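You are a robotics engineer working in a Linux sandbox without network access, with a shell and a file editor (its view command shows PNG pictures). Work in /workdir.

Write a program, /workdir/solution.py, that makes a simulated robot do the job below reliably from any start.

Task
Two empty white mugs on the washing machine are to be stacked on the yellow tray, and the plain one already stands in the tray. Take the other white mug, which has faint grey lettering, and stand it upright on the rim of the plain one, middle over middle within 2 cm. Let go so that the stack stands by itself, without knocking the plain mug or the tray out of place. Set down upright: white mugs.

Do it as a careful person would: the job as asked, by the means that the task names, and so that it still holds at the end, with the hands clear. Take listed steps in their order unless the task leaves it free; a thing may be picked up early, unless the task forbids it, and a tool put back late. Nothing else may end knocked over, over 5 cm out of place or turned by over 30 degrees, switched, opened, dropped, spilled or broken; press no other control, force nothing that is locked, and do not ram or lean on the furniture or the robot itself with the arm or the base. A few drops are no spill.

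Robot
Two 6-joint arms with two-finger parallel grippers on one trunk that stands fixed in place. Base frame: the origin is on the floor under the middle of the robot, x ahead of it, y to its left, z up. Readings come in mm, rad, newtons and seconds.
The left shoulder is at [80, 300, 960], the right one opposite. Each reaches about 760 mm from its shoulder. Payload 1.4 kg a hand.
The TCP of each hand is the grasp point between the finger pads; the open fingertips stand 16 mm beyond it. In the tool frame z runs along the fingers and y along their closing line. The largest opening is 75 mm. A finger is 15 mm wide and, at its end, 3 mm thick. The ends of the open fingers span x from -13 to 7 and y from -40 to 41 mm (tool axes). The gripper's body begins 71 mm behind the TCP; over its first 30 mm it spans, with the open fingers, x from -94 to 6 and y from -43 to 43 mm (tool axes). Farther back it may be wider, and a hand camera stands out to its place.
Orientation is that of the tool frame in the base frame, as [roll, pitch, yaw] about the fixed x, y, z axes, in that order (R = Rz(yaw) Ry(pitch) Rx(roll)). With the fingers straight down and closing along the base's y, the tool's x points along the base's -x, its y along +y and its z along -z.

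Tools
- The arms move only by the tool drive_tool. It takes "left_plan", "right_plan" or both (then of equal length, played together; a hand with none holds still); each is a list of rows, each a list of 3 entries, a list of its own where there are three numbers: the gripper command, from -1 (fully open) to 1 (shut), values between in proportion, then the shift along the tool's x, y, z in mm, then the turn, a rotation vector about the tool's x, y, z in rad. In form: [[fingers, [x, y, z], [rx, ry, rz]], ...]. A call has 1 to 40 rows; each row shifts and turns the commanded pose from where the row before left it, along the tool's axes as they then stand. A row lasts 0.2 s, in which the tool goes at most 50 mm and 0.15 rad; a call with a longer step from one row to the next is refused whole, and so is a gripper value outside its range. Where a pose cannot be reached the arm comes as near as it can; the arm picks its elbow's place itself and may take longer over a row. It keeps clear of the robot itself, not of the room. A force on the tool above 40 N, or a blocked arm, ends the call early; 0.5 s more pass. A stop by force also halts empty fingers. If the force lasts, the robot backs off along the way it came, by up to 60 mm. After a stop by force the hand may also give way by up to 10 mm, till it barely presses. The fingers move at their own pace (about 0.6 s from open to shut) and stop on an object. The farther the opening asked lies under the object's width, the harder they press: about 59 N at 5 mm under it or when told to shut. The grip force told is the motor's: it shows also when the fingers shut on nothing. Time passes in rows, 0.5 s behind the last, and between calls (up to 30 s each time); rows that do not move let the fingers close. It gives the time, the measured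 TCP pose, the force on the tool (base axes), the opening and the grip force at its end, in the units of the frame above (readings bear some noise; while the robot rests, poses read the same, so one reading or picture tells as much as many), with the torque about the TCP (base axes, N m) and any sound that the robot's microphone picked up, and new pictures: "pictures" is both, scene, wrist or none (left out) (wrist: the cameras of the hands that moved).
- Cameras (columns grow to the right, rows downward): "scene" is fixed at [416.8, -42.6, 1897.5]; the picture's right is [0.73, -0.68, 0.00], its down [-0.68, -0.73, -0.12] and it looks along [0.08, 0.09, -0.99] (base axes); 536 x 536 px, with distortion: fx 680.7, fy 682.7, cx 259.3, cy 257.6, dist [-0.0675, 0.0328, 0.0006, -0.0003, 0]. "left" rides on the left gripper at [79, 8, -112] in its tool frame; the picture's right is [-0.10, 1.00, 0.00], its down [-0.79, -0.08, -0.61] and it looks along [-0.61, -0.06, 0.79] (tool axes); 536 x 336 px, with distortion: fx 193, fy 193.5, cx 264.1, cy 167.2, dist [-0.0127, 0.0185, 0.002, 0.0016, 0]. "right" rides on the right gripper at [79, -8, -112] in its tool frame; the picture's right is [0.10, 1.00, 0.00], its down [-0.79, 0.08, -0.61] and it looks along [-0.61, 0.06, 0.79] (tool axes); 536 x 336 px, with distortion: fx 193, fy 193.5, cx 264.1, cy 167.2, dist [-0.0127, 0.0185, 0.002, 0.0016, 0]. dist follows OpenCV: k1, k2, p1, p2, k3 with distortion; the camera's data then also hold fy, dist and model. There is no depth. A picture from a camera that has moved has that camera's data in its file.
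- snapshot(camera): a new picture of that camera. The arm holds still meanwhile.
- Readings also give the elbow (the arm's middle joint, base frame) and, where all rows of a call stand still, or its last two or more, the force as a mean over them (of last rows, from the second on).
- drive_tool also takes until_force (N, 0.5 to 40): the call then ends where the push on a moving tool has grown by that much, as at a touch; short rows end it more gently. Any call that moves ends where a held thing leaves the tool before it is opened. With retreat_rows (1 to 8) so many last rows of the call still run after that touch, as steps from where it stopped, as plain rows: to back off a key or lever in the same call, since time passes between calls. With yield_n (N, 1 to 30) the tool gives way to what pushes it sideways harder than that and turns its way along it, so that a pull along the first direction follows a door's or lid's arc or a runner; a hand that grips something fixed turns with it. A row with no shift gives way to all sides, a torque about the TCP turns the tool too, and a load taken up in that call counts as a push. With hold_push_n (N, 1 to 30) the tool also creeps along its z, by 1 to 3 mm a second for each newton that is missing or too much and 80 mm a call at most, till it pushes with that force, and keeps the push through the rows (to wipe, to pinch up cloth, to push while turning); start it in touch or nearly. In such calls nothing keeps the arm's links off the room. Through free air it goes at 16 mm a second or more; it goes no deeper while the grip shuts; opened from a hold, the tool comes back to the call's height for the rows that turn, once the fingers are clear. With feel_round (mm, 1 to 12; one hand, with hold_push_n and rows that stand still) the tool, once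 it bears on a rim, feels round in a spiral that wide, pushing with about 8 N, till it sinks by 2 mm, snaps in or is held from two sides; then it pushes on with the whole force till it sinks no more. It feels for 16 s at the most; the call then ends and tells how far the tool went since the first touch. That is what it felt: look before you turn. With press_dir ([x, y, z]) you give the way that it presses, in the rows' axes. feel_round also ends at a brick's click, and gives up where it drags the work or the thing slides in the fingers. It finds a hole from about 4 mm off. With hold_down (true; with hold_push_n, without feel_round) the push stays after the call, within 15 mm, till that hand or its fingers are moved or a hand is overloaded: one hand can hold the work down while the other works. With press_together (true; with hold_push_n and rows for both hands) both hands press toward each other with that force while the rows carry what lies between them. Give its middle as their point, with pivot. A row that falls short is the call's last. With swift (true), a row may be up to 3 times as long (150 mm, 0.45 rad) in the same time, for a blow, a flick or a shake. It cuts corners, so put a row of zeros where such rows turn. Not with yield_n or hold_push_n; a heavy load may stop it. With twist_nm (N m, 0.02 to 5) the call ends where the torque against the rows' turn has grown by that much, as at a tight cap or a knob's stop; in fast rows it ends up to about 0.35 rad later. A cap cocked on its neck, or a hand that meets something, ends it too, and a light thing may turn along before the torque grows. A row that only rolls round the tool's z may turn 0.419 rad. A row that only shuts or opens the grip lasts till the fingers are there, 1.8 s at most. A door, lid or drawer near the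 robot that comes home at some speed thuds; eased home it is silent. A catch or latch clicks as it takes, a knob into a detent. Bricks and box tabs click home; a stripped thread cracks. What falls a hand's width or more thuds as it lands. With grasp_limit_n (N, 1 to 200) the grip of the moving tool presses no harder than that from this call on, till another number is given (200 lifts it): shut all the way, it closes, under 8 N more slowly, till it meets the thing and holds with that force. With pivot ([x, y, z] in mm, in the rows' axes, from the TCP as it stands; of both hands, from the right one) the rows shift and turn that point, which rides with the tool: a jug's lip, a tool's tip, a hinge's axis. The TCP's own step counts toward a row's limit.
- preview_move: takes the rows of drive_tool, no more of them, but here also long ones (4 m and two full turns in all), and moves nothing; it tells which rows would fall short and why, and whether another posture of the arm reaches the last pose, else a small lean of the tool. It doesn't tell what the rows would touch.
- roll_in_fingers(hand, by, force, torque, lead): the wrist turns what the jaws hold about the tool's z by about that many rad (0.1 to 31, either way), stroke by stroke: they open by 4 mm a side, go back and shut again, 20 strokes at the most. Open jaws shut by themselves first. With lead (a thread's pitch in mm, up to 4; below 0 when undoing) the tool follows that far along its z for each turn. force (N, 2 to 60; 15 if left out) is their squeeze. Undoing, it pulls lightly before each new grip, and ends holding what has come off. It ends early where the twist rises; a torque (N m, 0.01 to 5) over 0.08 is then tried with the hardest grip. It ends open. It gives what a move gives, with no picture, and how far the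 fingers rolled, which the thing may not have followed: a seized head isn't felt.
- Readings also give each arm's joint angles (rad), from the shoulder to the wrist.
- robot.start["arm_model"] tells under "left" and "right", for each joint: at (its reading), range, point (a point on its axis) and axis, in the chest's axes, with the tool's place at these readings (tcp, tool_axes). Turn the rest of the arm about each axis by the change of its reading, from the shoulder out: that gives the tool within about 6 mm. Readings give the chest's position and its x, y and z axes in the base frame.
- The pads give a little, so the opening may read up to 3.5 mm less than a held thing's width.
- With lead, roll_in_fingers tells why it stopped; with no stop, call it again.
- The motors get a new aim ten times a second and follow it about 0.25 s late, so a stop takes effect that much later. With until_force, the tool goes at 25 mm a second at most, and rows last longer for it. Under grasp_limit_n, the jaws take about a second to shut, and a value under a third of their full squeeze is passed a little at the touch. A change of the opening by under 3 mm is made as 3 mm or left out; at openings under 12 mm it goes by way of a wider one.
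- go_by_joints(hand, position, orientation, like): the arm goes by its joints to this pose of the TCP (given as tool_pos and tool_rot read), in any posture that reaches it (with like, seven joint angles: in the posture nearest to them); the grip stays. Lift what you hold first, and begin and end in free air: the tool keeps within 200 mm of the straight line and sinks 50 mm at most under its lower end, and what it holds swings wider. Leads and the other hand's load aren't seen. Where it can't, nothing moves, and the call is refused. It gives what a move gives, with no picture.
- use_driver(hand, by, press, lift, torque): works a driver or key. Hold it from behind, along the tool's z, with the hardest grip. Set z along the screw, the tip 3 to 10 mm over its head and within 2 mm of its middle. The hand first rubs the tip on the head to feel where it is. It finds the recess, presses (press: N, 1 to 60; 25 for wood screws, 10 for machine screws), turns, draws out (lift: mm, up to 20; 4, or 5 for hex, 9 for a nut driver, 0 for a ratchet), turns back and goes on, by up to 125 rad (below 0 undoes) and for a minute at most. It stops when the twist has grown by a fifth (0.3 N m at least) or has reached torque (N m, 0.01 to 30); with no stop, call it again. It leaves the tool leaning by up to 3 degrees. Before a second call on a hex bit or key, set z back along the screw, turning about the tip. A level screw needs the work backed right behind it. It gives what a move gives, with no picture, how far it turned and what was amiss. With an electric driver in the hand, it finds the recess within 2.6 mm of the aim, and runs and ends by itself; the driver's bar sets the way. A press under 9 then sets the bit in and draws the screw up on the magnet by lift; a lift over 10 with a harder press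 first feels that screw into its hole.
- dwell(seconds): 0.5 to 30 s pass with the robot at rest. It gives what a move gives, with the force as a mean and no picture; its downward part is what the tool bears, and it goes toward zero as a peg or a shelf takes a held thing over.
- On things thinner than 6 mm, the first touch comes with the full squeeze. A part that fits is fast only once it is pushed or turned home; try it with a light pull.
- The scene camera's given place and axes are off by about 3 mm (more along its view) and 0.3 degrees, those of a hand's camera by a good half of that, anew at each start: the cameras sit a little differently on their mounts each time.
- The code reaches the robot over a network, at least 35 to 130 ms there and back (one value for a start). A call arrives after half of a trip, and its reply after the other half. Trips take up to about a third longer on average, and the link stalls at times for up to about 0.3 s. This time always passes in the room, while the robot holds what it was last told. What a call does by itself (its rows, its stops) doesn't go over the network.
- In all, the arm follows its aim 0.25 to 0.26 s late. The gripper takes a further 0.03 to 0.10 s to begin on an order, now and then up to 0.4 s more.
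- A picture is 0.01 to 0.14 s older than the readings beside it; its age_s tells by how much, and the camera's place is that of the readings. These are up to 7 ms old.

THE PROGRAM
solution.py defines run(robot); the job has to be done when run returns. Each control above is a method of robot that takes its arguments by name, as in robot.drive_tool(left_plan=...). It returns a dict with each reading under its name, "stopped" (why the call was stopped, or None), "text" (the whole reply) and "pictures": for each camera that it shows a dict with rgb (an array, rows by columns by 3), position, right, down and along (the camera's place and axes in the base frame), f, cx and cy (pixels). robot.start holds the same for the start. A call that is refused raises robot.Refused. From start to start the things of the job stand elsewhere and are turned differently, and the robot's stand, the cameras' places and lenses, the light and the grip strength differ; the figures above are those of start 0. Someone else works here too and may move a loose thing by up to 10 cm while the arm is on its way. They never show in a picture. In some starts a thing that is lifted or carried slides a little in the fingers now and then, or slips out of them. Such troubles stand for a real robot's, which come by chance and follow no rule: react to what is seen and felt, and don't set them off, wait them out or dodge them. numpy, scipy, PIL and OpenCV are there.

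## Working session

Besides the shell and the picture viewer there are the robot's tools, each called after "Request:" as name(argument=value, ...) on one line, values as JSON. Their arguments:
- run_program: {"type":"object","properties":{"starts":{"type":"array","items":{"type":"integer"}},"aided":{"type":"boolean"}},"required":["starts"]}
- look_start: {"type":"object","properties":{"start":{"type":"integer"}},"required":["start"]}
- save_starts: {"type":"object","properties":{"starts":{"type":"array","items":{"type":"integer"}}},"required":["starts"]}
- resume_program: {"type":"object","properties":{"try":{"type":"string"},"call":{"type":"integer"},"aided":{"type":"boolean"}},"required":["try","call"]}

Start 0 reads:
t: 0.0
left_tool_pos: [398.4, 299.8, 884.3]
left_tool_rot: [3.135, 0.007, 3.131]
left_force: [0.7, -1.2, 0.4]
left_torque: [-0.01, -0.03, 0.0]
left_grip_width: 75.0
left_grip_force: 0.0
left_joint angles: [0.005, 0.466, 0.0, 1.63, 1.038, 1.576, -0.007]
left_elbow: [199.0, 299.1, 1195.9]
right_tool_pos: [393.7, -300.4, 884.7]
right_tool_rot: [3.136, -0.014, -3.14]
right_force: [0.0, 0.7, 0.6]
right_torque: [0.02, 0.01, 0.0]
right_grip_width: 75.0
right_grip_force: 0.0
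right_joint angles: [-0.003, 0.468, 0.0, 1.628, 1.058, 1.566, -0.005]
right_elbow: [199.1, -300.0, 1196.1]
chest position: [0.1, -0.2, 960.1]
chest axes: [[1.0, 0.0, 0.0], [0.0, 1.0, 0.0], [0.0, 0.0, 1.0]]
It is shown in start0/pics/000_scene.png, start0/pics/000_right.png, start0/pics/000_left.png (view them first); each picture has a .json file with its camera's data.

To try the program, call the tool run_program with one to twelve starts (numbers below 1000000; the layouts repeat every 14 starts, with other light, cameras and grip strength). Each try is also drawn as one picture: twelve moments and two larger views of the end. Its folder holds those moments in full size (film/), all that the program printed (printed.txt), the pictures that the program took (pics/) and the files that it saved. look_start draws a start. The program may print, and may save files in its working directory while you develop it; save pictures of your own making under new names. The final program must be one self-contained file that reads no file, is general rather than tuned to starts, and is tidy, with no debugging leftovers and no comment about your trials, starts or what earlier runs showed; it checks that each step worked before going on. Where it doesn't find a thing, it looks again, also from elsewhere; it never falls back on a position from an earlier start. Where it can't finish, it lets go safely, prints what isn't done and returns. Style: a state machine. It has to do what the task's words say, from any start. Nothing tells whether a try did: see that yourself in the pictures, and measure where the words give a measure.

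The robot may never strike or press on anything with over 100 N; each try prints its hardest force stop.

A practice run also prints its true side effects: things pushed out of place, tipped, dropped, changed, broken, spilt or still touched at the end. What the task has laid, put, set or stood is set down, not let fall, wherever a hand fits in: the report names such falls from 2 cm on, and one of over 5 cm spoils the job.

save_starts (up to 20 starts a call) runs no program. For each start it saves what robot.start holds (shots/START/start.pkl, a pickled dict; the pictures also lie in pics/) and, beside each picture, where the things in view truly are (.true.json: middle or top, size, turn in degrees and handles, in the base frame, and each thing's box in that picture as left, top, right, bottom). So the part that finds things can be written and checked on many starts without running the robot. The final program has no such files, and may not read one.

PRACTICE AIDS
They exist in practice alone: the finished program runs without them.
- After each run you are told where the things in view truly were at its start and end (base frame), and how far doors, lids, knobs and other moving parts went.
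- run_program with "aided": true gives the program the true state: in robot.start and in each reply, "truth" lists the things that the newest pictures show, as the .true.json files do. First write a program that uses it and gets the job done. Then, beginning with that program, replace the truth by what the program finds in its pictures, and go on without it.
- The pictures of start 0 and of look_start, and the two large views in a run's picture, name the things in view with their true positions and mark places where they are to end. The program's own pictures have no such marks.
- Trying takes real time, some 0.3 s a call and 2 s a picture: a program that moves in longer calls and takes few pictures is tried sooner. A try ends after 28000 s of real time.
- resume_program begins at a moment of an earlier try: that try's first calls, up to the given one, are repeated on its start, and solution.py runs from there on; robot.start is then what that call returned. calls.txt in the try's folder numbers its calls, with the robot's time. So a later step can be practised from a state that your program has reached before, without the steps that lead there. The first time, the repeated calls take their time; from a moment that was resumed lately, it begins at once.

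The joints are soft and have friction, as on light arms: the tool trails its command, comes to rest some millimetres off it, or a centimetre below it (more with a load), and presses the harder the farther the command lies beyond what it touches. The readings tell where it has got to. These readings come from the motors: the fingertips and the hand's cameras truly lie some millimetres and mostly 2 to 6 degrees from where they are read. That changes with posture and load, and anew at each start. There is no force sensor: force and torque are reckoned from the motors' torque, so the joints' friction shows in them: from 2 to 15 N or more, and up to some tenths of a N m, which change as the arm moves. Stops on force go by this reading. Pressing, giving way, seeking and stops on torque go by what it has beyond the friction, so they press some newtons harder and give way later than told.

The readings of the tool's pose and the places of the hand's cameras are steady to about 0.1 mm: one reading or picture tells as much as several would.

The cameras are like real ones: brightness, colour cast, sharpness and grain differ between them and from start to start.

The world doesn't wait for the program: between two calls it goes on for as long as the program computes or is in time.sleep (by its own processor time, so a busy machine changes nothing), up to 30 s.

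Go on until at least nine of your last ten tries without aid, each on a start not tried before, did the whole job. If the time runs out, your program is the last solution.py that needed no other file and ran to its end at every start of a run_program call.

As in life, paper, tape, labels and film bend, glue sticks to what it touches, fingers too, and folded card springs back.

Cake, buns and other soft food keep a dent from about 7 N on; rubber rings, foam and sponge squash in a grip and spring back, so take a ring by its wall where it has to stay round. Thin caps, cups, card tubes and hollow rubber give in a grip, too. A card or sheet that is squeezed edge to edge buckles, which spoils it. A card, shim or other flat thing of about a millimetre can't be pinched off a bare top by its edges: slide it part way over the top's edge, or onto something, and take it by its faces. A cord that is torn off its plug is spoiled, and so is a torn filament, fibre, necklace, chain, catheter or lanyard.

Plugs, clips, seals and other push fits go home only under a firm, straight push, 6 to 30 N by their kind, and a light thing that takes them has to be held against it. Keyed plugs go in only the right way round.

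```bash
cd /workdir; ls -laR . | head -50; cat start0/pics/*.json; nproc; python3 -V; pip list 2>/dev/null
```

```text
.:
total 16
drwxr-xr-x  4 agent agent 4096 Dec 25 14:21 .
drwxr-xr-x 22 root  root  4096 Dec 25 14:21 ..
drwxr-xr-x  2 agent agent 4096 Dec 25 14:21 pics
drwxr-xr-x  3 agent agent 4096 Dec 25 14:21 start0

./pics:
total 8
drwxr-xr-x 2 agent agent 4096 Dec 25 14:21 .
drwxr-xr-x 4 agent agent 4096 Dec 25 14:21 ..

./start0:
total 12
drwxr-xr-x 3 agent agent 4096 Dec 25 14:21 .
drwxr-xr-x 4 agent agent 4096 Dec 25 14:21 ..
drwxr-xr-x 2 agent agent 4096 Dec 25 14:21 pics

./start0/pics:
total 904
drwxr-xr-x 2 agent agent   4096 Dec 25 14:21 .
drwxr-xr-x 3 agent agent   4096 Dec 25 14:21 ..
-rw-r--r-- 1 agent agent    273 Jan  1  1970 000_left.json
-rw-r--r-- 1 agent agent 278875 Jan  1  1970 000_left.png
-rw-r--r-- 1 agent agent    271 Jan  1  1970 000_right.json
-rw-r--r-- 1 agent agent 252785 Jan  1  1970 000_right.png
-rw-r--r-- 1 agent agent    271 Jan  1  1970 000_scene.json
-rw-r--r-- 1 agent agent 365824 Jan  1  1970 000_scene.png
{"position": [319.0, 307.7, 996.3], "right": [0.1079, 0.9941, 0.0082], "down": [0.7822, -0.0899, 0.6164], "along": [0.6136, -0.0601, -0.7873], "f": 193.0, "cx": 264.1, "cy": 167.2, "fy": 193.5, "dist": [-0.0127, 0.0185, 0.002, 0.0016, 0], "model": "radial", "age_s": 0.034}{"position": [317.0, -308.4, 997.8], "right": [-0.0995, 0.995, 0.0078], "down": [0.7952, 0.0749, 0.6017], "along": [0.5981, 0.0661, -0.7987], "f": 193.0, "cx": 264.1, "cy": 167.2, "fy": 193.5, "dist": [-0.0127, 0.0185, 0.002, 0.0016, 0], "model": "radial", "age_s": 0.05}{"position": [416.8, -42.6, 1897.5], "right": [0.7332, -0.68, 0.0], "down": [-0.675, -0.7278, -0.1213], "along": [0.0825, 0.089, -0.9926], "f": 680.7, "cx": 259.3, "cy": 257.6, "fy": 682.7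, "dist": [-0.0675, 0.0328, 0.0006, -0.0003, 0], "model": "radial", "age_s": 0.108}2
Python 3.13.15
```

View /workdir/start0/pics/000_scene.png

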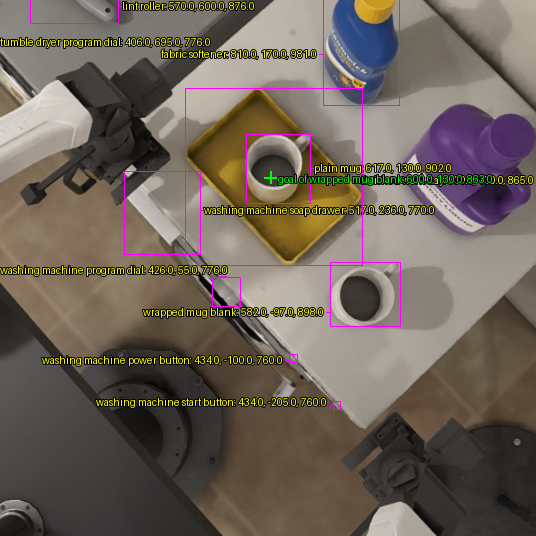

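View /workdir/start0/pics/000_right.png

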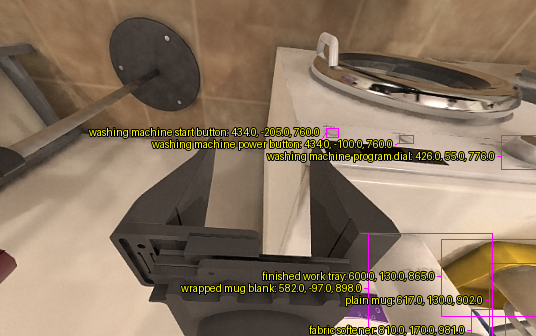

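View /workdir/start0/pics/000_left.png

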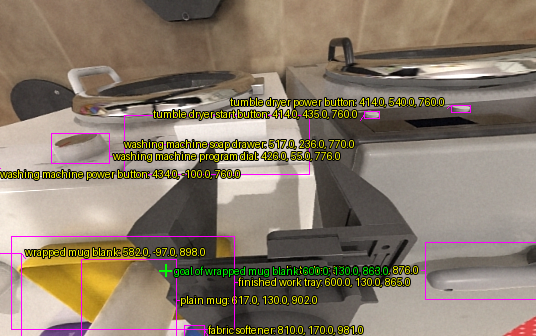

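Request:
save_starts(starts=[0,1,2,3,4,5,6,7,8,9,10,11,12,13,14,15,16,17,18,19])

```text
shots/0: start.pkl, pics/000_scene.true.json, pics/000_right.true.json, pics/000_left.true.json
shots/1: start.pkl, pics/000_scene.true.json, pics/000_right.true.json, pics/000_left.true.json
shots/2: start.pkl, pics/000_scene.true.json, pics/000_right.true.json, pics/000_left.true.json
shots/3: start.pkl, pics/000_scene.true.json, pics/000_right.true.json, pics/000_left.true.json
shots/4: start.pkl, pics/000_scene.true.json, pics/000_right.true.json, pics/000_left.true.json
shots/5: start.pkl, pics/000_scene.true.json, pics/000_right.true.json, pics/000_left.true.json
shots/6: start.pkl, pics/000_scene.true.json, pics/000_right.true.json, pics/000_left.true.json
shots/7: start.pkl, pics/000_scene.true.json, pics/000_right.true.json, pics/000_left.true.json
shots/8: start.pkl, pics/000_scene.true.json, pics/000_right.true.json, pics/000_left.true.json
shots/9: start.pkl, pics/000_scene.true.json, pics/000_right.true.json, pics/000_left.true.json
shots/10: start.pkl, pics/000_scene.true.json, pics/000_right.true.json, pics/000_left.true.json
shots/11: start.pkl, pics/000_scene.true.json, pics/000_right.true.json, pics/000_left.true.json
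shots/12: start.pkl, pics/000_scene.true.json, pics/000_right.true.json, pics/000_left.true.json
shots/13: start.pkl, pics/000_scene.true.json, pics/000_right.true.json, pics/000_left.true.json
shots/14: start.pkl, pics/000_scene.true.json, pics/000_right.true.json, pics/000_left.true.json
shots/15: start.pkl, pics/000_scene.true.json, pics/000_right.true.json, pics/000_left.true.json
shots/16: start.pkl, pics/000_scene.true.json, pics/000_right.true.json, pics/000_left.true.json
shots/17: start.pkl, pics/000_scene.true.json, pics/000_right.true.json, pics/000_left.true.json
shots/18: start.pkl, pics/000_scene.true.json, pics/000_right.true.json, pics/000_left.true.json
shots/19: start.pkl, pics/000_scene.true.json, pics/000_right.true.json, pics/000_left.true.json
```

```bash
cd /workdir; ls shots/0 shots/0/pics; cat shots/0/pics/000_scene.true.json; python3 -c "
import pickle
d=pickle.load(open('shots/0/start.pkl','rb'))
for k,v in d.items():
    if k=='pictures':
        for c,p in v.items(): print(c,{a:(b if a!='rgb' else b.shape) for a,b in p.items()})
    else: print(k,repr(v))
"
python3 -c "
import cv2,scipy,numpy,PIL;print(cv2.__version__,scipy.__version__,numpy.__version__)
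import matplotlib"
cat > mont.py <<E
import sys,cv2,numpy as np
def mont(ims,n,out):
    h=max(i.shape[0] for i in ims); w=max(i.shape[1] for i in ims)
    r=(len(ims)+n-1)//n
    M=np.zeros((r*h,n*w,3),np.uint8)
    for k,i in enumerate(ims): M[k//n*h:k//n*h+i.shape[0],k%n*w:k%n*w+i.shape[1]]=i
    cv2.imwrite(out,M)
if __name__=='__main__':
    mont([cv2.imread(f) for f in sys.argv[3:]],int(sys.argv[1]),sys.argv[2])
E
python3 - <<E
import pickle,cv2
from mont import mont
ims=[pickle.load(open(f'shots/{s}/start.pkl','rb'))['pictures']['scene']['rgb'][:,:,::-1].copy() for s in range(20)]
for s,i in enumerate(ims): cv2.putText(i,str(s),(5,525),0,1,(0,255,0),2)
mont(ims[:9],3,'m1.png');mont(ims[9:18],3,'m2.png')
E
```

```text
shots/0:
pics
start.pkl

shots/0/pics:
000_left.json
000_left.png
000_left.true.json
000_right.json
000_right.png
000_right.true.json
000_scene.json
000_scene.png
000_scene.true.json
{"time_s": 0.0, "things": [{"name": "wrapped mug blank", "centre": [582.0, -97.0, 898.0], "size": [81.0, 115.0, 97.0], "yaw": 90.0, "tilt": 0, "foot_top_z": [850.0, 947.0], "box": [330, 262, 400, 326]}, {"name": "plain mug", "centre": [617.0, 130.0, 902.0], "size": [81.0, 115.0, 97.0], "yaw": 90.0, "tilt": 0, "foot_top_z": [854.0, 951.0], "box": [246, 134, 310, 203]}, {"name": "washing machine start button", "centre": [434.0, -205.0, 760.0], "handles": [[432.0, -205.0, 760.0]], "moves": "slides", "axis": [1.0, 0.0, 0.0], "now": -0.0, "shut_open": [0.0, 2.0], "box": [333, 401, 340, 409]}, {"name": "washing machine soap drawer", "centre": [517.0, 236.0, 770.0], "handles": [[412.0, 240.0, 751.0]], "moves": "slides", "axis": [-1.0, 0.0, 0.0], "now": 0.0, "shut_open": [0.0, 200.0], "box": [124, 171, 200, 254]}, {"name": "tumble dryer start button", "centre": [414.0, 435.0, 760.0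], "handles": [[412.0, 435.0, 760.0]], "moves": "slides", "axis": [1.0, 0.0, 0.0], "now": -0.0, "shut_open": [0.0, 2.0]}, {"name": "washing machine power button", "centre": [434.0, -100.0, 760.0], "handles": [[432.0, -100.0, 760.0]], "moves": "slides", "axis": [1.0, 0.0, 0.0], "now": -0.0, "shut_open": [0.0, 2.0], "box": [289, 354, 297, 362]}, {"name": "finished work tray", "centre": [600.0, 130.0, 865.0], "size": [160.0, 240.0, 30.0], "yaw": -180.0, "tilt": 0, "foot_top_z": [850.0, 880.0], "box": [185, 88, 362, 265]}, {"name": "washing machine program dial", "centre": [426.0, 55.0, 776.0], "handles": [[424.0, 55.0, 776.0]], "moves": "turns", "axis": [1.0, 0.0, 0.0], "pivot": [436.0, 55.0, 776.0], "now": -0.0, "shut_open": [0.0, 315.0], "box": [212, 277, 240, 306]}, {"name": "tumble dryer power button", "centre": [414.0, 540.0, 760.0], "handles": [[412.0, 540.0, 760.0]], "moves": "slides", "axis": [1.0, 0.0, 0.0], "now": -0.0, "shut_open": [0.0, 2.0]}, {"name": "lint roller", "centre": [570.0, 600.0, 876.0], "size": [217.0, 51.0, 51.0], "yaw": 100.0, "tilt": 0, "foot_top_z": [850.0, 901.0], "handles": [[580.0, 544.0, 876.0]], "box": [30, -24, 118, 23]}, {"name": "tumble dryer program dial", "centre": [406.0, 695.0, 776.0], "handles": [[404.0, 695.0, 776.0]], "moves": "turns", "axis": [1.0, 0.0, 0.0], "pivot": [416.0, 695.0, 776.0], "now": -0.0, "shut_open": [0.0, 315.0], "box": [-21, 32, -12, 47]}, {"name": "fabric softener", "centre": [810.0, 170.0, 981.0], "size": [112.0, 66.0, 263.0], "yaw": -100.0, "tilt": 0, "foot_top_z": [850.0, 1113.0], "box": [323, -9, 399, 105]}]}stopped None
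text 't: 0.0\nleft_tool_pos: [398.4, 299.8, 884.3]\nleft_tool_rot: [3.135, 0.007, 3.131]\nleft_force: [0.7, -1.2, 0.4]\nleft_torque: [-0.01, -0.03, 0.0]\nleft_grip_width: 75.0\nleft_grip_force: 0.0\nleft_joint angles: [0.005, 0.466, 0.0, 1.63, 1.038, 1.576, -0.007]\nleft_elbow: [199.0, 299.1, 1195.9]\nright_tool_pos: [393.7, -300.4, 884.7]\nright_tool_rot: [3.136, -0.014, -3.14]\nright_force: [0.0, 0.7, 0.6]\nright_torque: [0.02, 0.01, 0.0]\nright_grip_width: 75.0\nright_grip_force: 0.0\nright_joint angles: [-0.003, 0.468, 0.0, 1.628, 1.058, 1.566, -0.005]\nright_elbow: [199.1, -300.0, 1196.1]\nchest position: [0.1, -0.2, 960.1]\nchest axes: [[1.0, 0.0, 0.0], [0.0, 1.0, 0.0], [0.0, 0.0, 1.0]]'
t 0.0
left_tool_pos [398.4, 299.8, 884.3]
left_tool_rot [3.135, 0.007, 3.131]
left_force [0.7, -1.2, 0.4]
left_torque [-0.01, -0.03, 0.0]
left_grip_width 75.0
left_grip_force 0.0
left_joint angles [0.005, 0.466, 0.0, 1.63, 1.038, 1.576, -0.007]
left_elbow [199.0, 299.1, 1195.9]
right_tool_pos [393.7, -300.4, 884.7]
right_tool_rot [3.136, -0.014, -3.14]
right_force [0.0, 0.7, 0.6]
right_torque [0.02, 0.01, 0.0]
right_grip_width 75.0
right_grip_force 0.0
right_joint angles [-0.003, 0.468, 0.0, 1.628, 1.058, 1.566, -0.005]
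right_elbow [199.1, -300.0, 1196.1]
chest position [0.1, -0.2, 960.1]
chest axes [[1.0, 0.0, 0.0], [0.0, 1.0, 0.0], [0.0, 0.0, 1.0]]
scene {'position': array([ 416.8,  -42.6, 1897.5]), 'right': array([ 0.7332, -0.68  ,  0.    ]), 'down': array([-0.675 , -0.7278, -0.1213]), 'along': array([ 0.0825,  0.089 , -0.9926]), 'f': 680.7, 'cx': 259.3, 'cy': 257.6, 'fy': 682.7, 'dist': array([-0.0675,  0.0328,  0.0006, -0.0003,  0.    ]), 'model': 'radial', 'age_s': 0.108, 'rgb': (536, 536, 3)}
right {'position': array([ 317. , -308.4,  997.8]), 'right': array([-0.0995,  0.995 ,  0.0078]), 'down': array([0.7952, 0.0749, 0.6017]), 'along': array([ 0.5981,  0.0661, -0.7987]), 'f': 193.0, 'cx': 264.1, 'cy': 167.2, 'fy': 193.5, 'dist': array([-0.0127,  0.0185,  0.002 ,  0.0016,  0.    ]), 'model': 'radial', 'age_s': 0.05, 'rgb': (336, 536, 3)}
left {'position': array([319. , 307.7, 996.3]), 'right': array([0.1079, 0.9941, 0.0082]), 'down': array([ 0.7822, -0.0899,  0.6164]), 'along': array([ 0.6136, -0.0601, -0.7873]), 'f': 193.0, 'cx': 264.1, 'cy': 167.2, 'fy': 193.5, 'dist': array([-0.0127,  0.0185,  0.002 ,  0.0016,  0.    ]), 'model': 'radial', 'age_s': 0.034, 'rgb': (336, 536, 3)}
arm_model {'left': {'at': [0.00436, 0.46583, 0.0, 1.63014, 1.03865, 1.5769, -0.00628], 'range': [[-2.58309, 3.01942], [-1.53589, 2.05949], [0.0, 0.0], [0.03491, 3.05433], [-1.53589, 1.53589], [0.03491, 3.10669], [-2.05949, 2.05949]], 'point': [[60.0, 300.0, -40.9], [80.0, 299.9, 0.0], [80.0, 299.9, 0.0], [198.6, 299.4, 235.9], [440.6, 298.3, 165.0], [480.7, 298.1, 91.3], [441.4, 298.5, 55.7]], 'axis': [[0.0, 0.0, -1.0], [0.0044, 1.0, 0.0], [0.0, 0.0, 0.0], [0.0044, 1.0, 0.0], [0.0044, 1.0, 0.0], [1.0, -0.0044, 0.0071], [-0.0071, -0.0061, 1.0]], 'slides': [False, False, False, False, False, False, False],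 'tcp': [398.4, 299.8, -75.6], 'tool_axes': [[-0.9999, 0.0107, -0.007], [0.0107, 0.9999, 0.0061], [0.0071, 0.0061, -1.0]]}, 'right': {'at': [-0.00262, 0.46862, 0.0, 1.62874, 1.05784, 1.56626, -0.00454], 'range': [[-2.58309, 3.01942], [-1.53589, 2.05949], [0.0, 0.0], [0.03491, 3.05433], [-1.53589, 1.53589], [0.03491, 3.10669], [-2.05949, 2.05949]], 'point': [[60.0, -300.0, -40.9], [80.0, -300.0, 0.0], [80.0, -300.0, 0.0], [199.2, -300.3, 235.5], [441.2, -301.0, 164.3], [479.7, -301.1, 89.8], [439.7, -300.9, 55.0]], 'axis': [[0.0, 0.0, 1.0], [0.0027, 1.0, 0.0], [0.0, 0.0, 0.0], [0.0027, 1.0, 0.0], [0.0027, 1.0, 0.0], [-0.9999, 0.0027, 0.0135], [-0.0135, 0.0046, -0.9999]], 'slides': [False, False, False, False, False, False, False], 'tcp': [393.9, -300.3, -75.4], 'tool_axes': [[-0.9999, -0.0018, 0.0135], [-0.0018, 1.0, 0.0046], [-0.0135, 0.0046, -0.9999]]}}
4.12.0 1.16.1 2.3.5Traceback (most recent call last):
  File "<string>", line 3, in <module>
    import matplotlib
ModuleNotFoundError: No module named 'matplotlib'
```

View /workdir/m1.png

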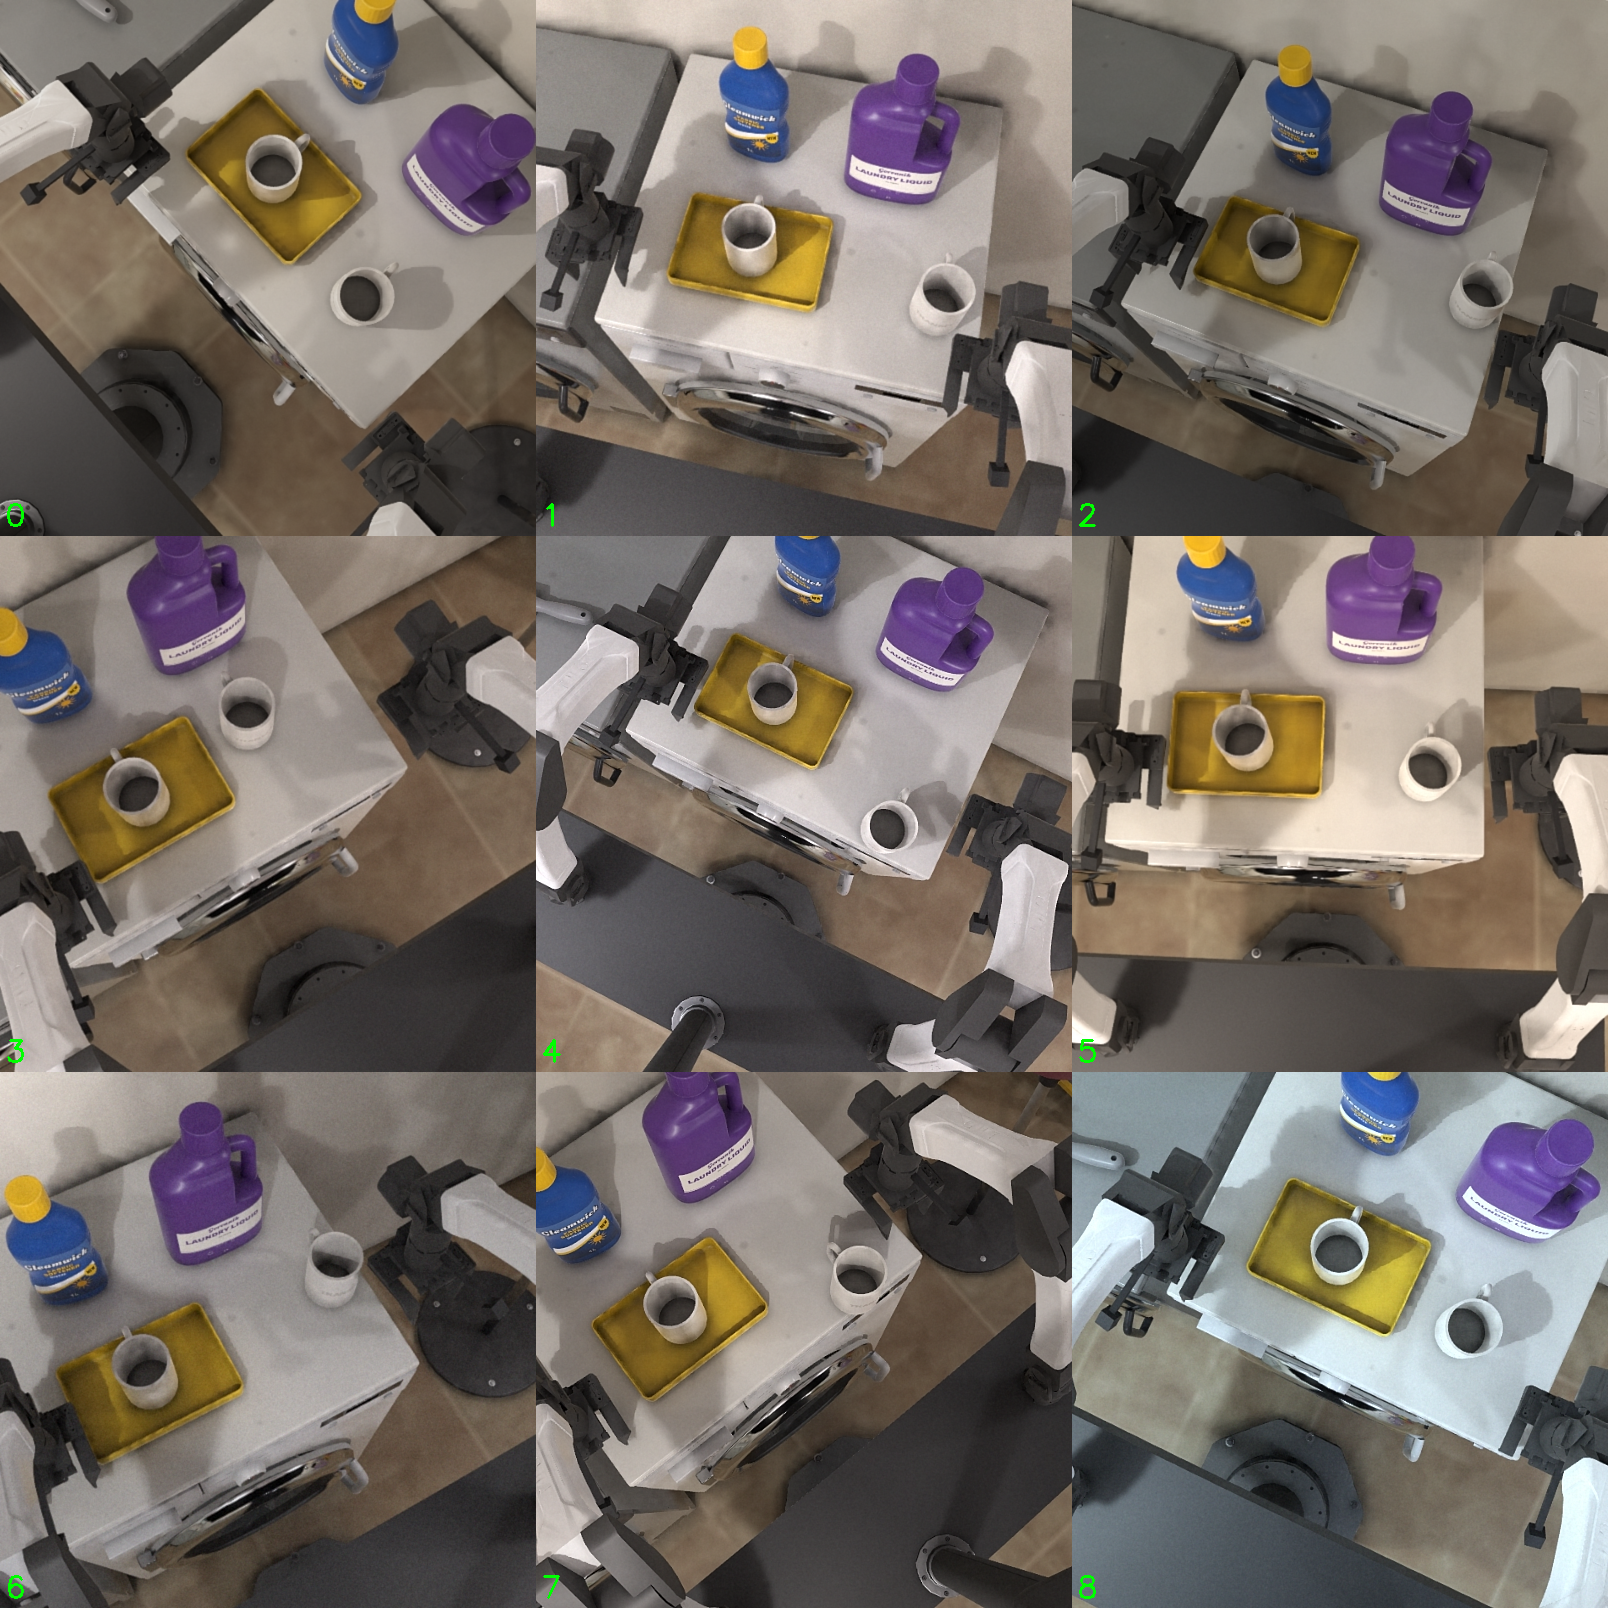

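View /workdir/m2.png

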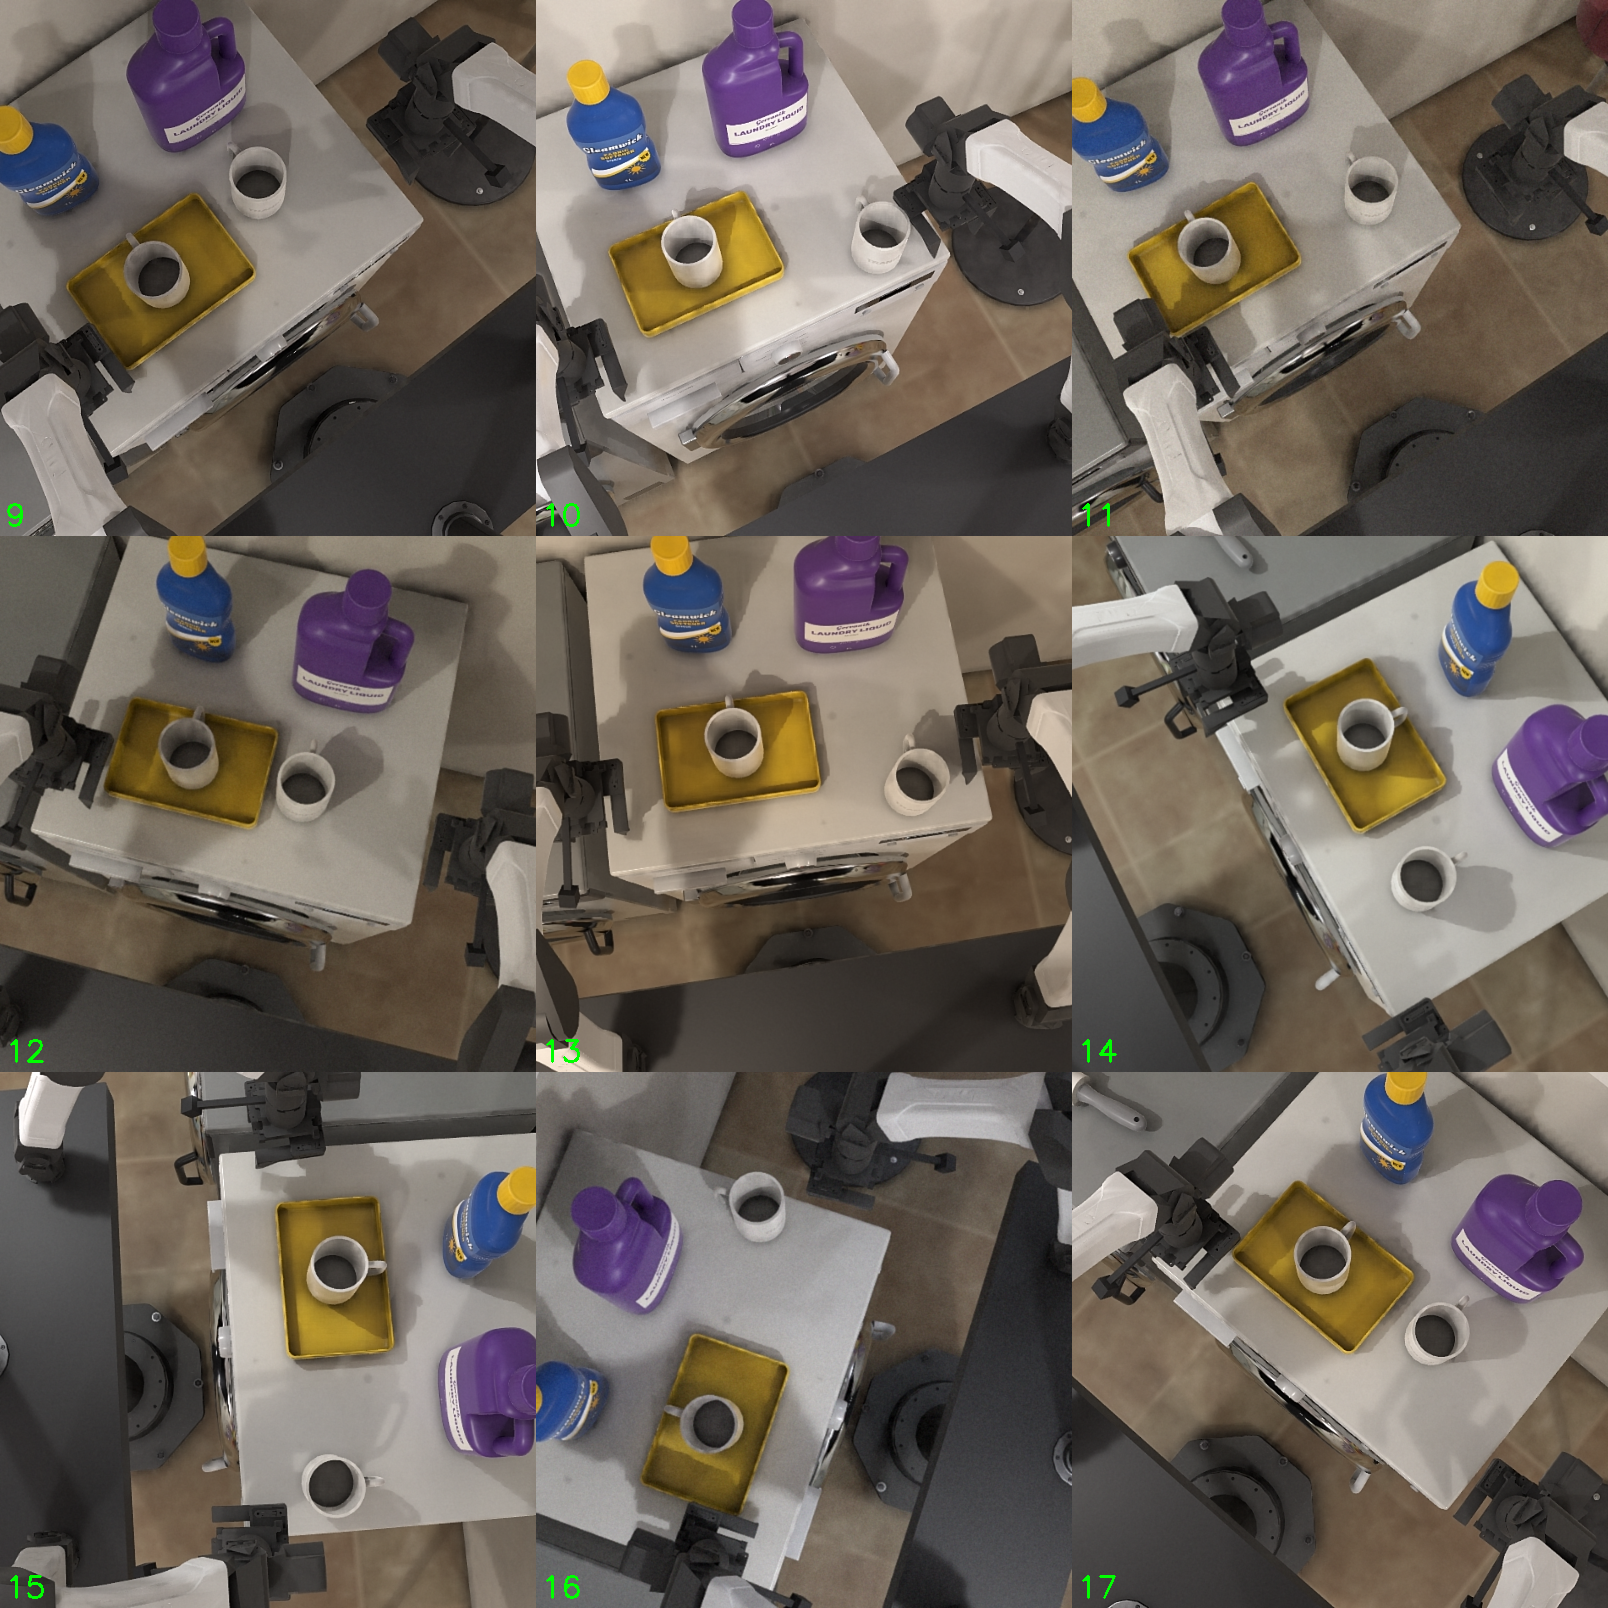

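```bash
cd /workdir; python3 - <<E
import pickle,json,numpy as np
for s in range(20):
    d=pickle.load(open(f'shots/{s}/start.pkl','rb'))
    T={}
    for c in ['scene','left','right']:
        for t in json.load(open(f'shots/{s}/pics/000_{c}.true.json'))['things']: T[t['name']]=t
    print(s,'L',d['left_tool_pos'],'R',d['right_tool_pos'],d['right_tool_rot'],'chest',d['chest position'],'cam',d['scene']['position'],d['scene']['f'])
    for n,t in T.items():
        if 'size' in t and n!='lint roller': print('    ',n,t['centre'],t['size'],t['yaw'],t['foot_top_z'])
E
```

```text
Traceback (most recent call last):
  File "<stdin>", line 7, in <module>
KeyError: 'scene'
```

```bash
cd /workdir; python3 - <<E
import pickle,json,cv2,numpy as np
from mont import mont
ims=[]
for s in [0,1,2,6,7,10,12,15]:
    d=pickle.load(open(f'shots/{s}/start.pkl','rb'))
    im=d['scene']['rgb'][:,:,::-1]
    for t in json.load(open(f'shots/{s}/pics/000_scene.true.json'))['things']:
        if 'mug' in t['name']:
            b=t['box'];cx=(b[0]+b[2])//2;cy=(b[1]+b[3])//2
            ims.append(cv2.resize(cv2.getRectSubPix(np.ascontiguousarray(im),(100,100),(cx,cy)),None,fx=4,fy=4,interpolation=cv2.INTER_CUBIC))
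mont(ims,4,'m1.png')
E
```

```text
Traceback (most recent call last):
  File "<stdin>", line 6, in <module>
KeyError: 'scene'
```

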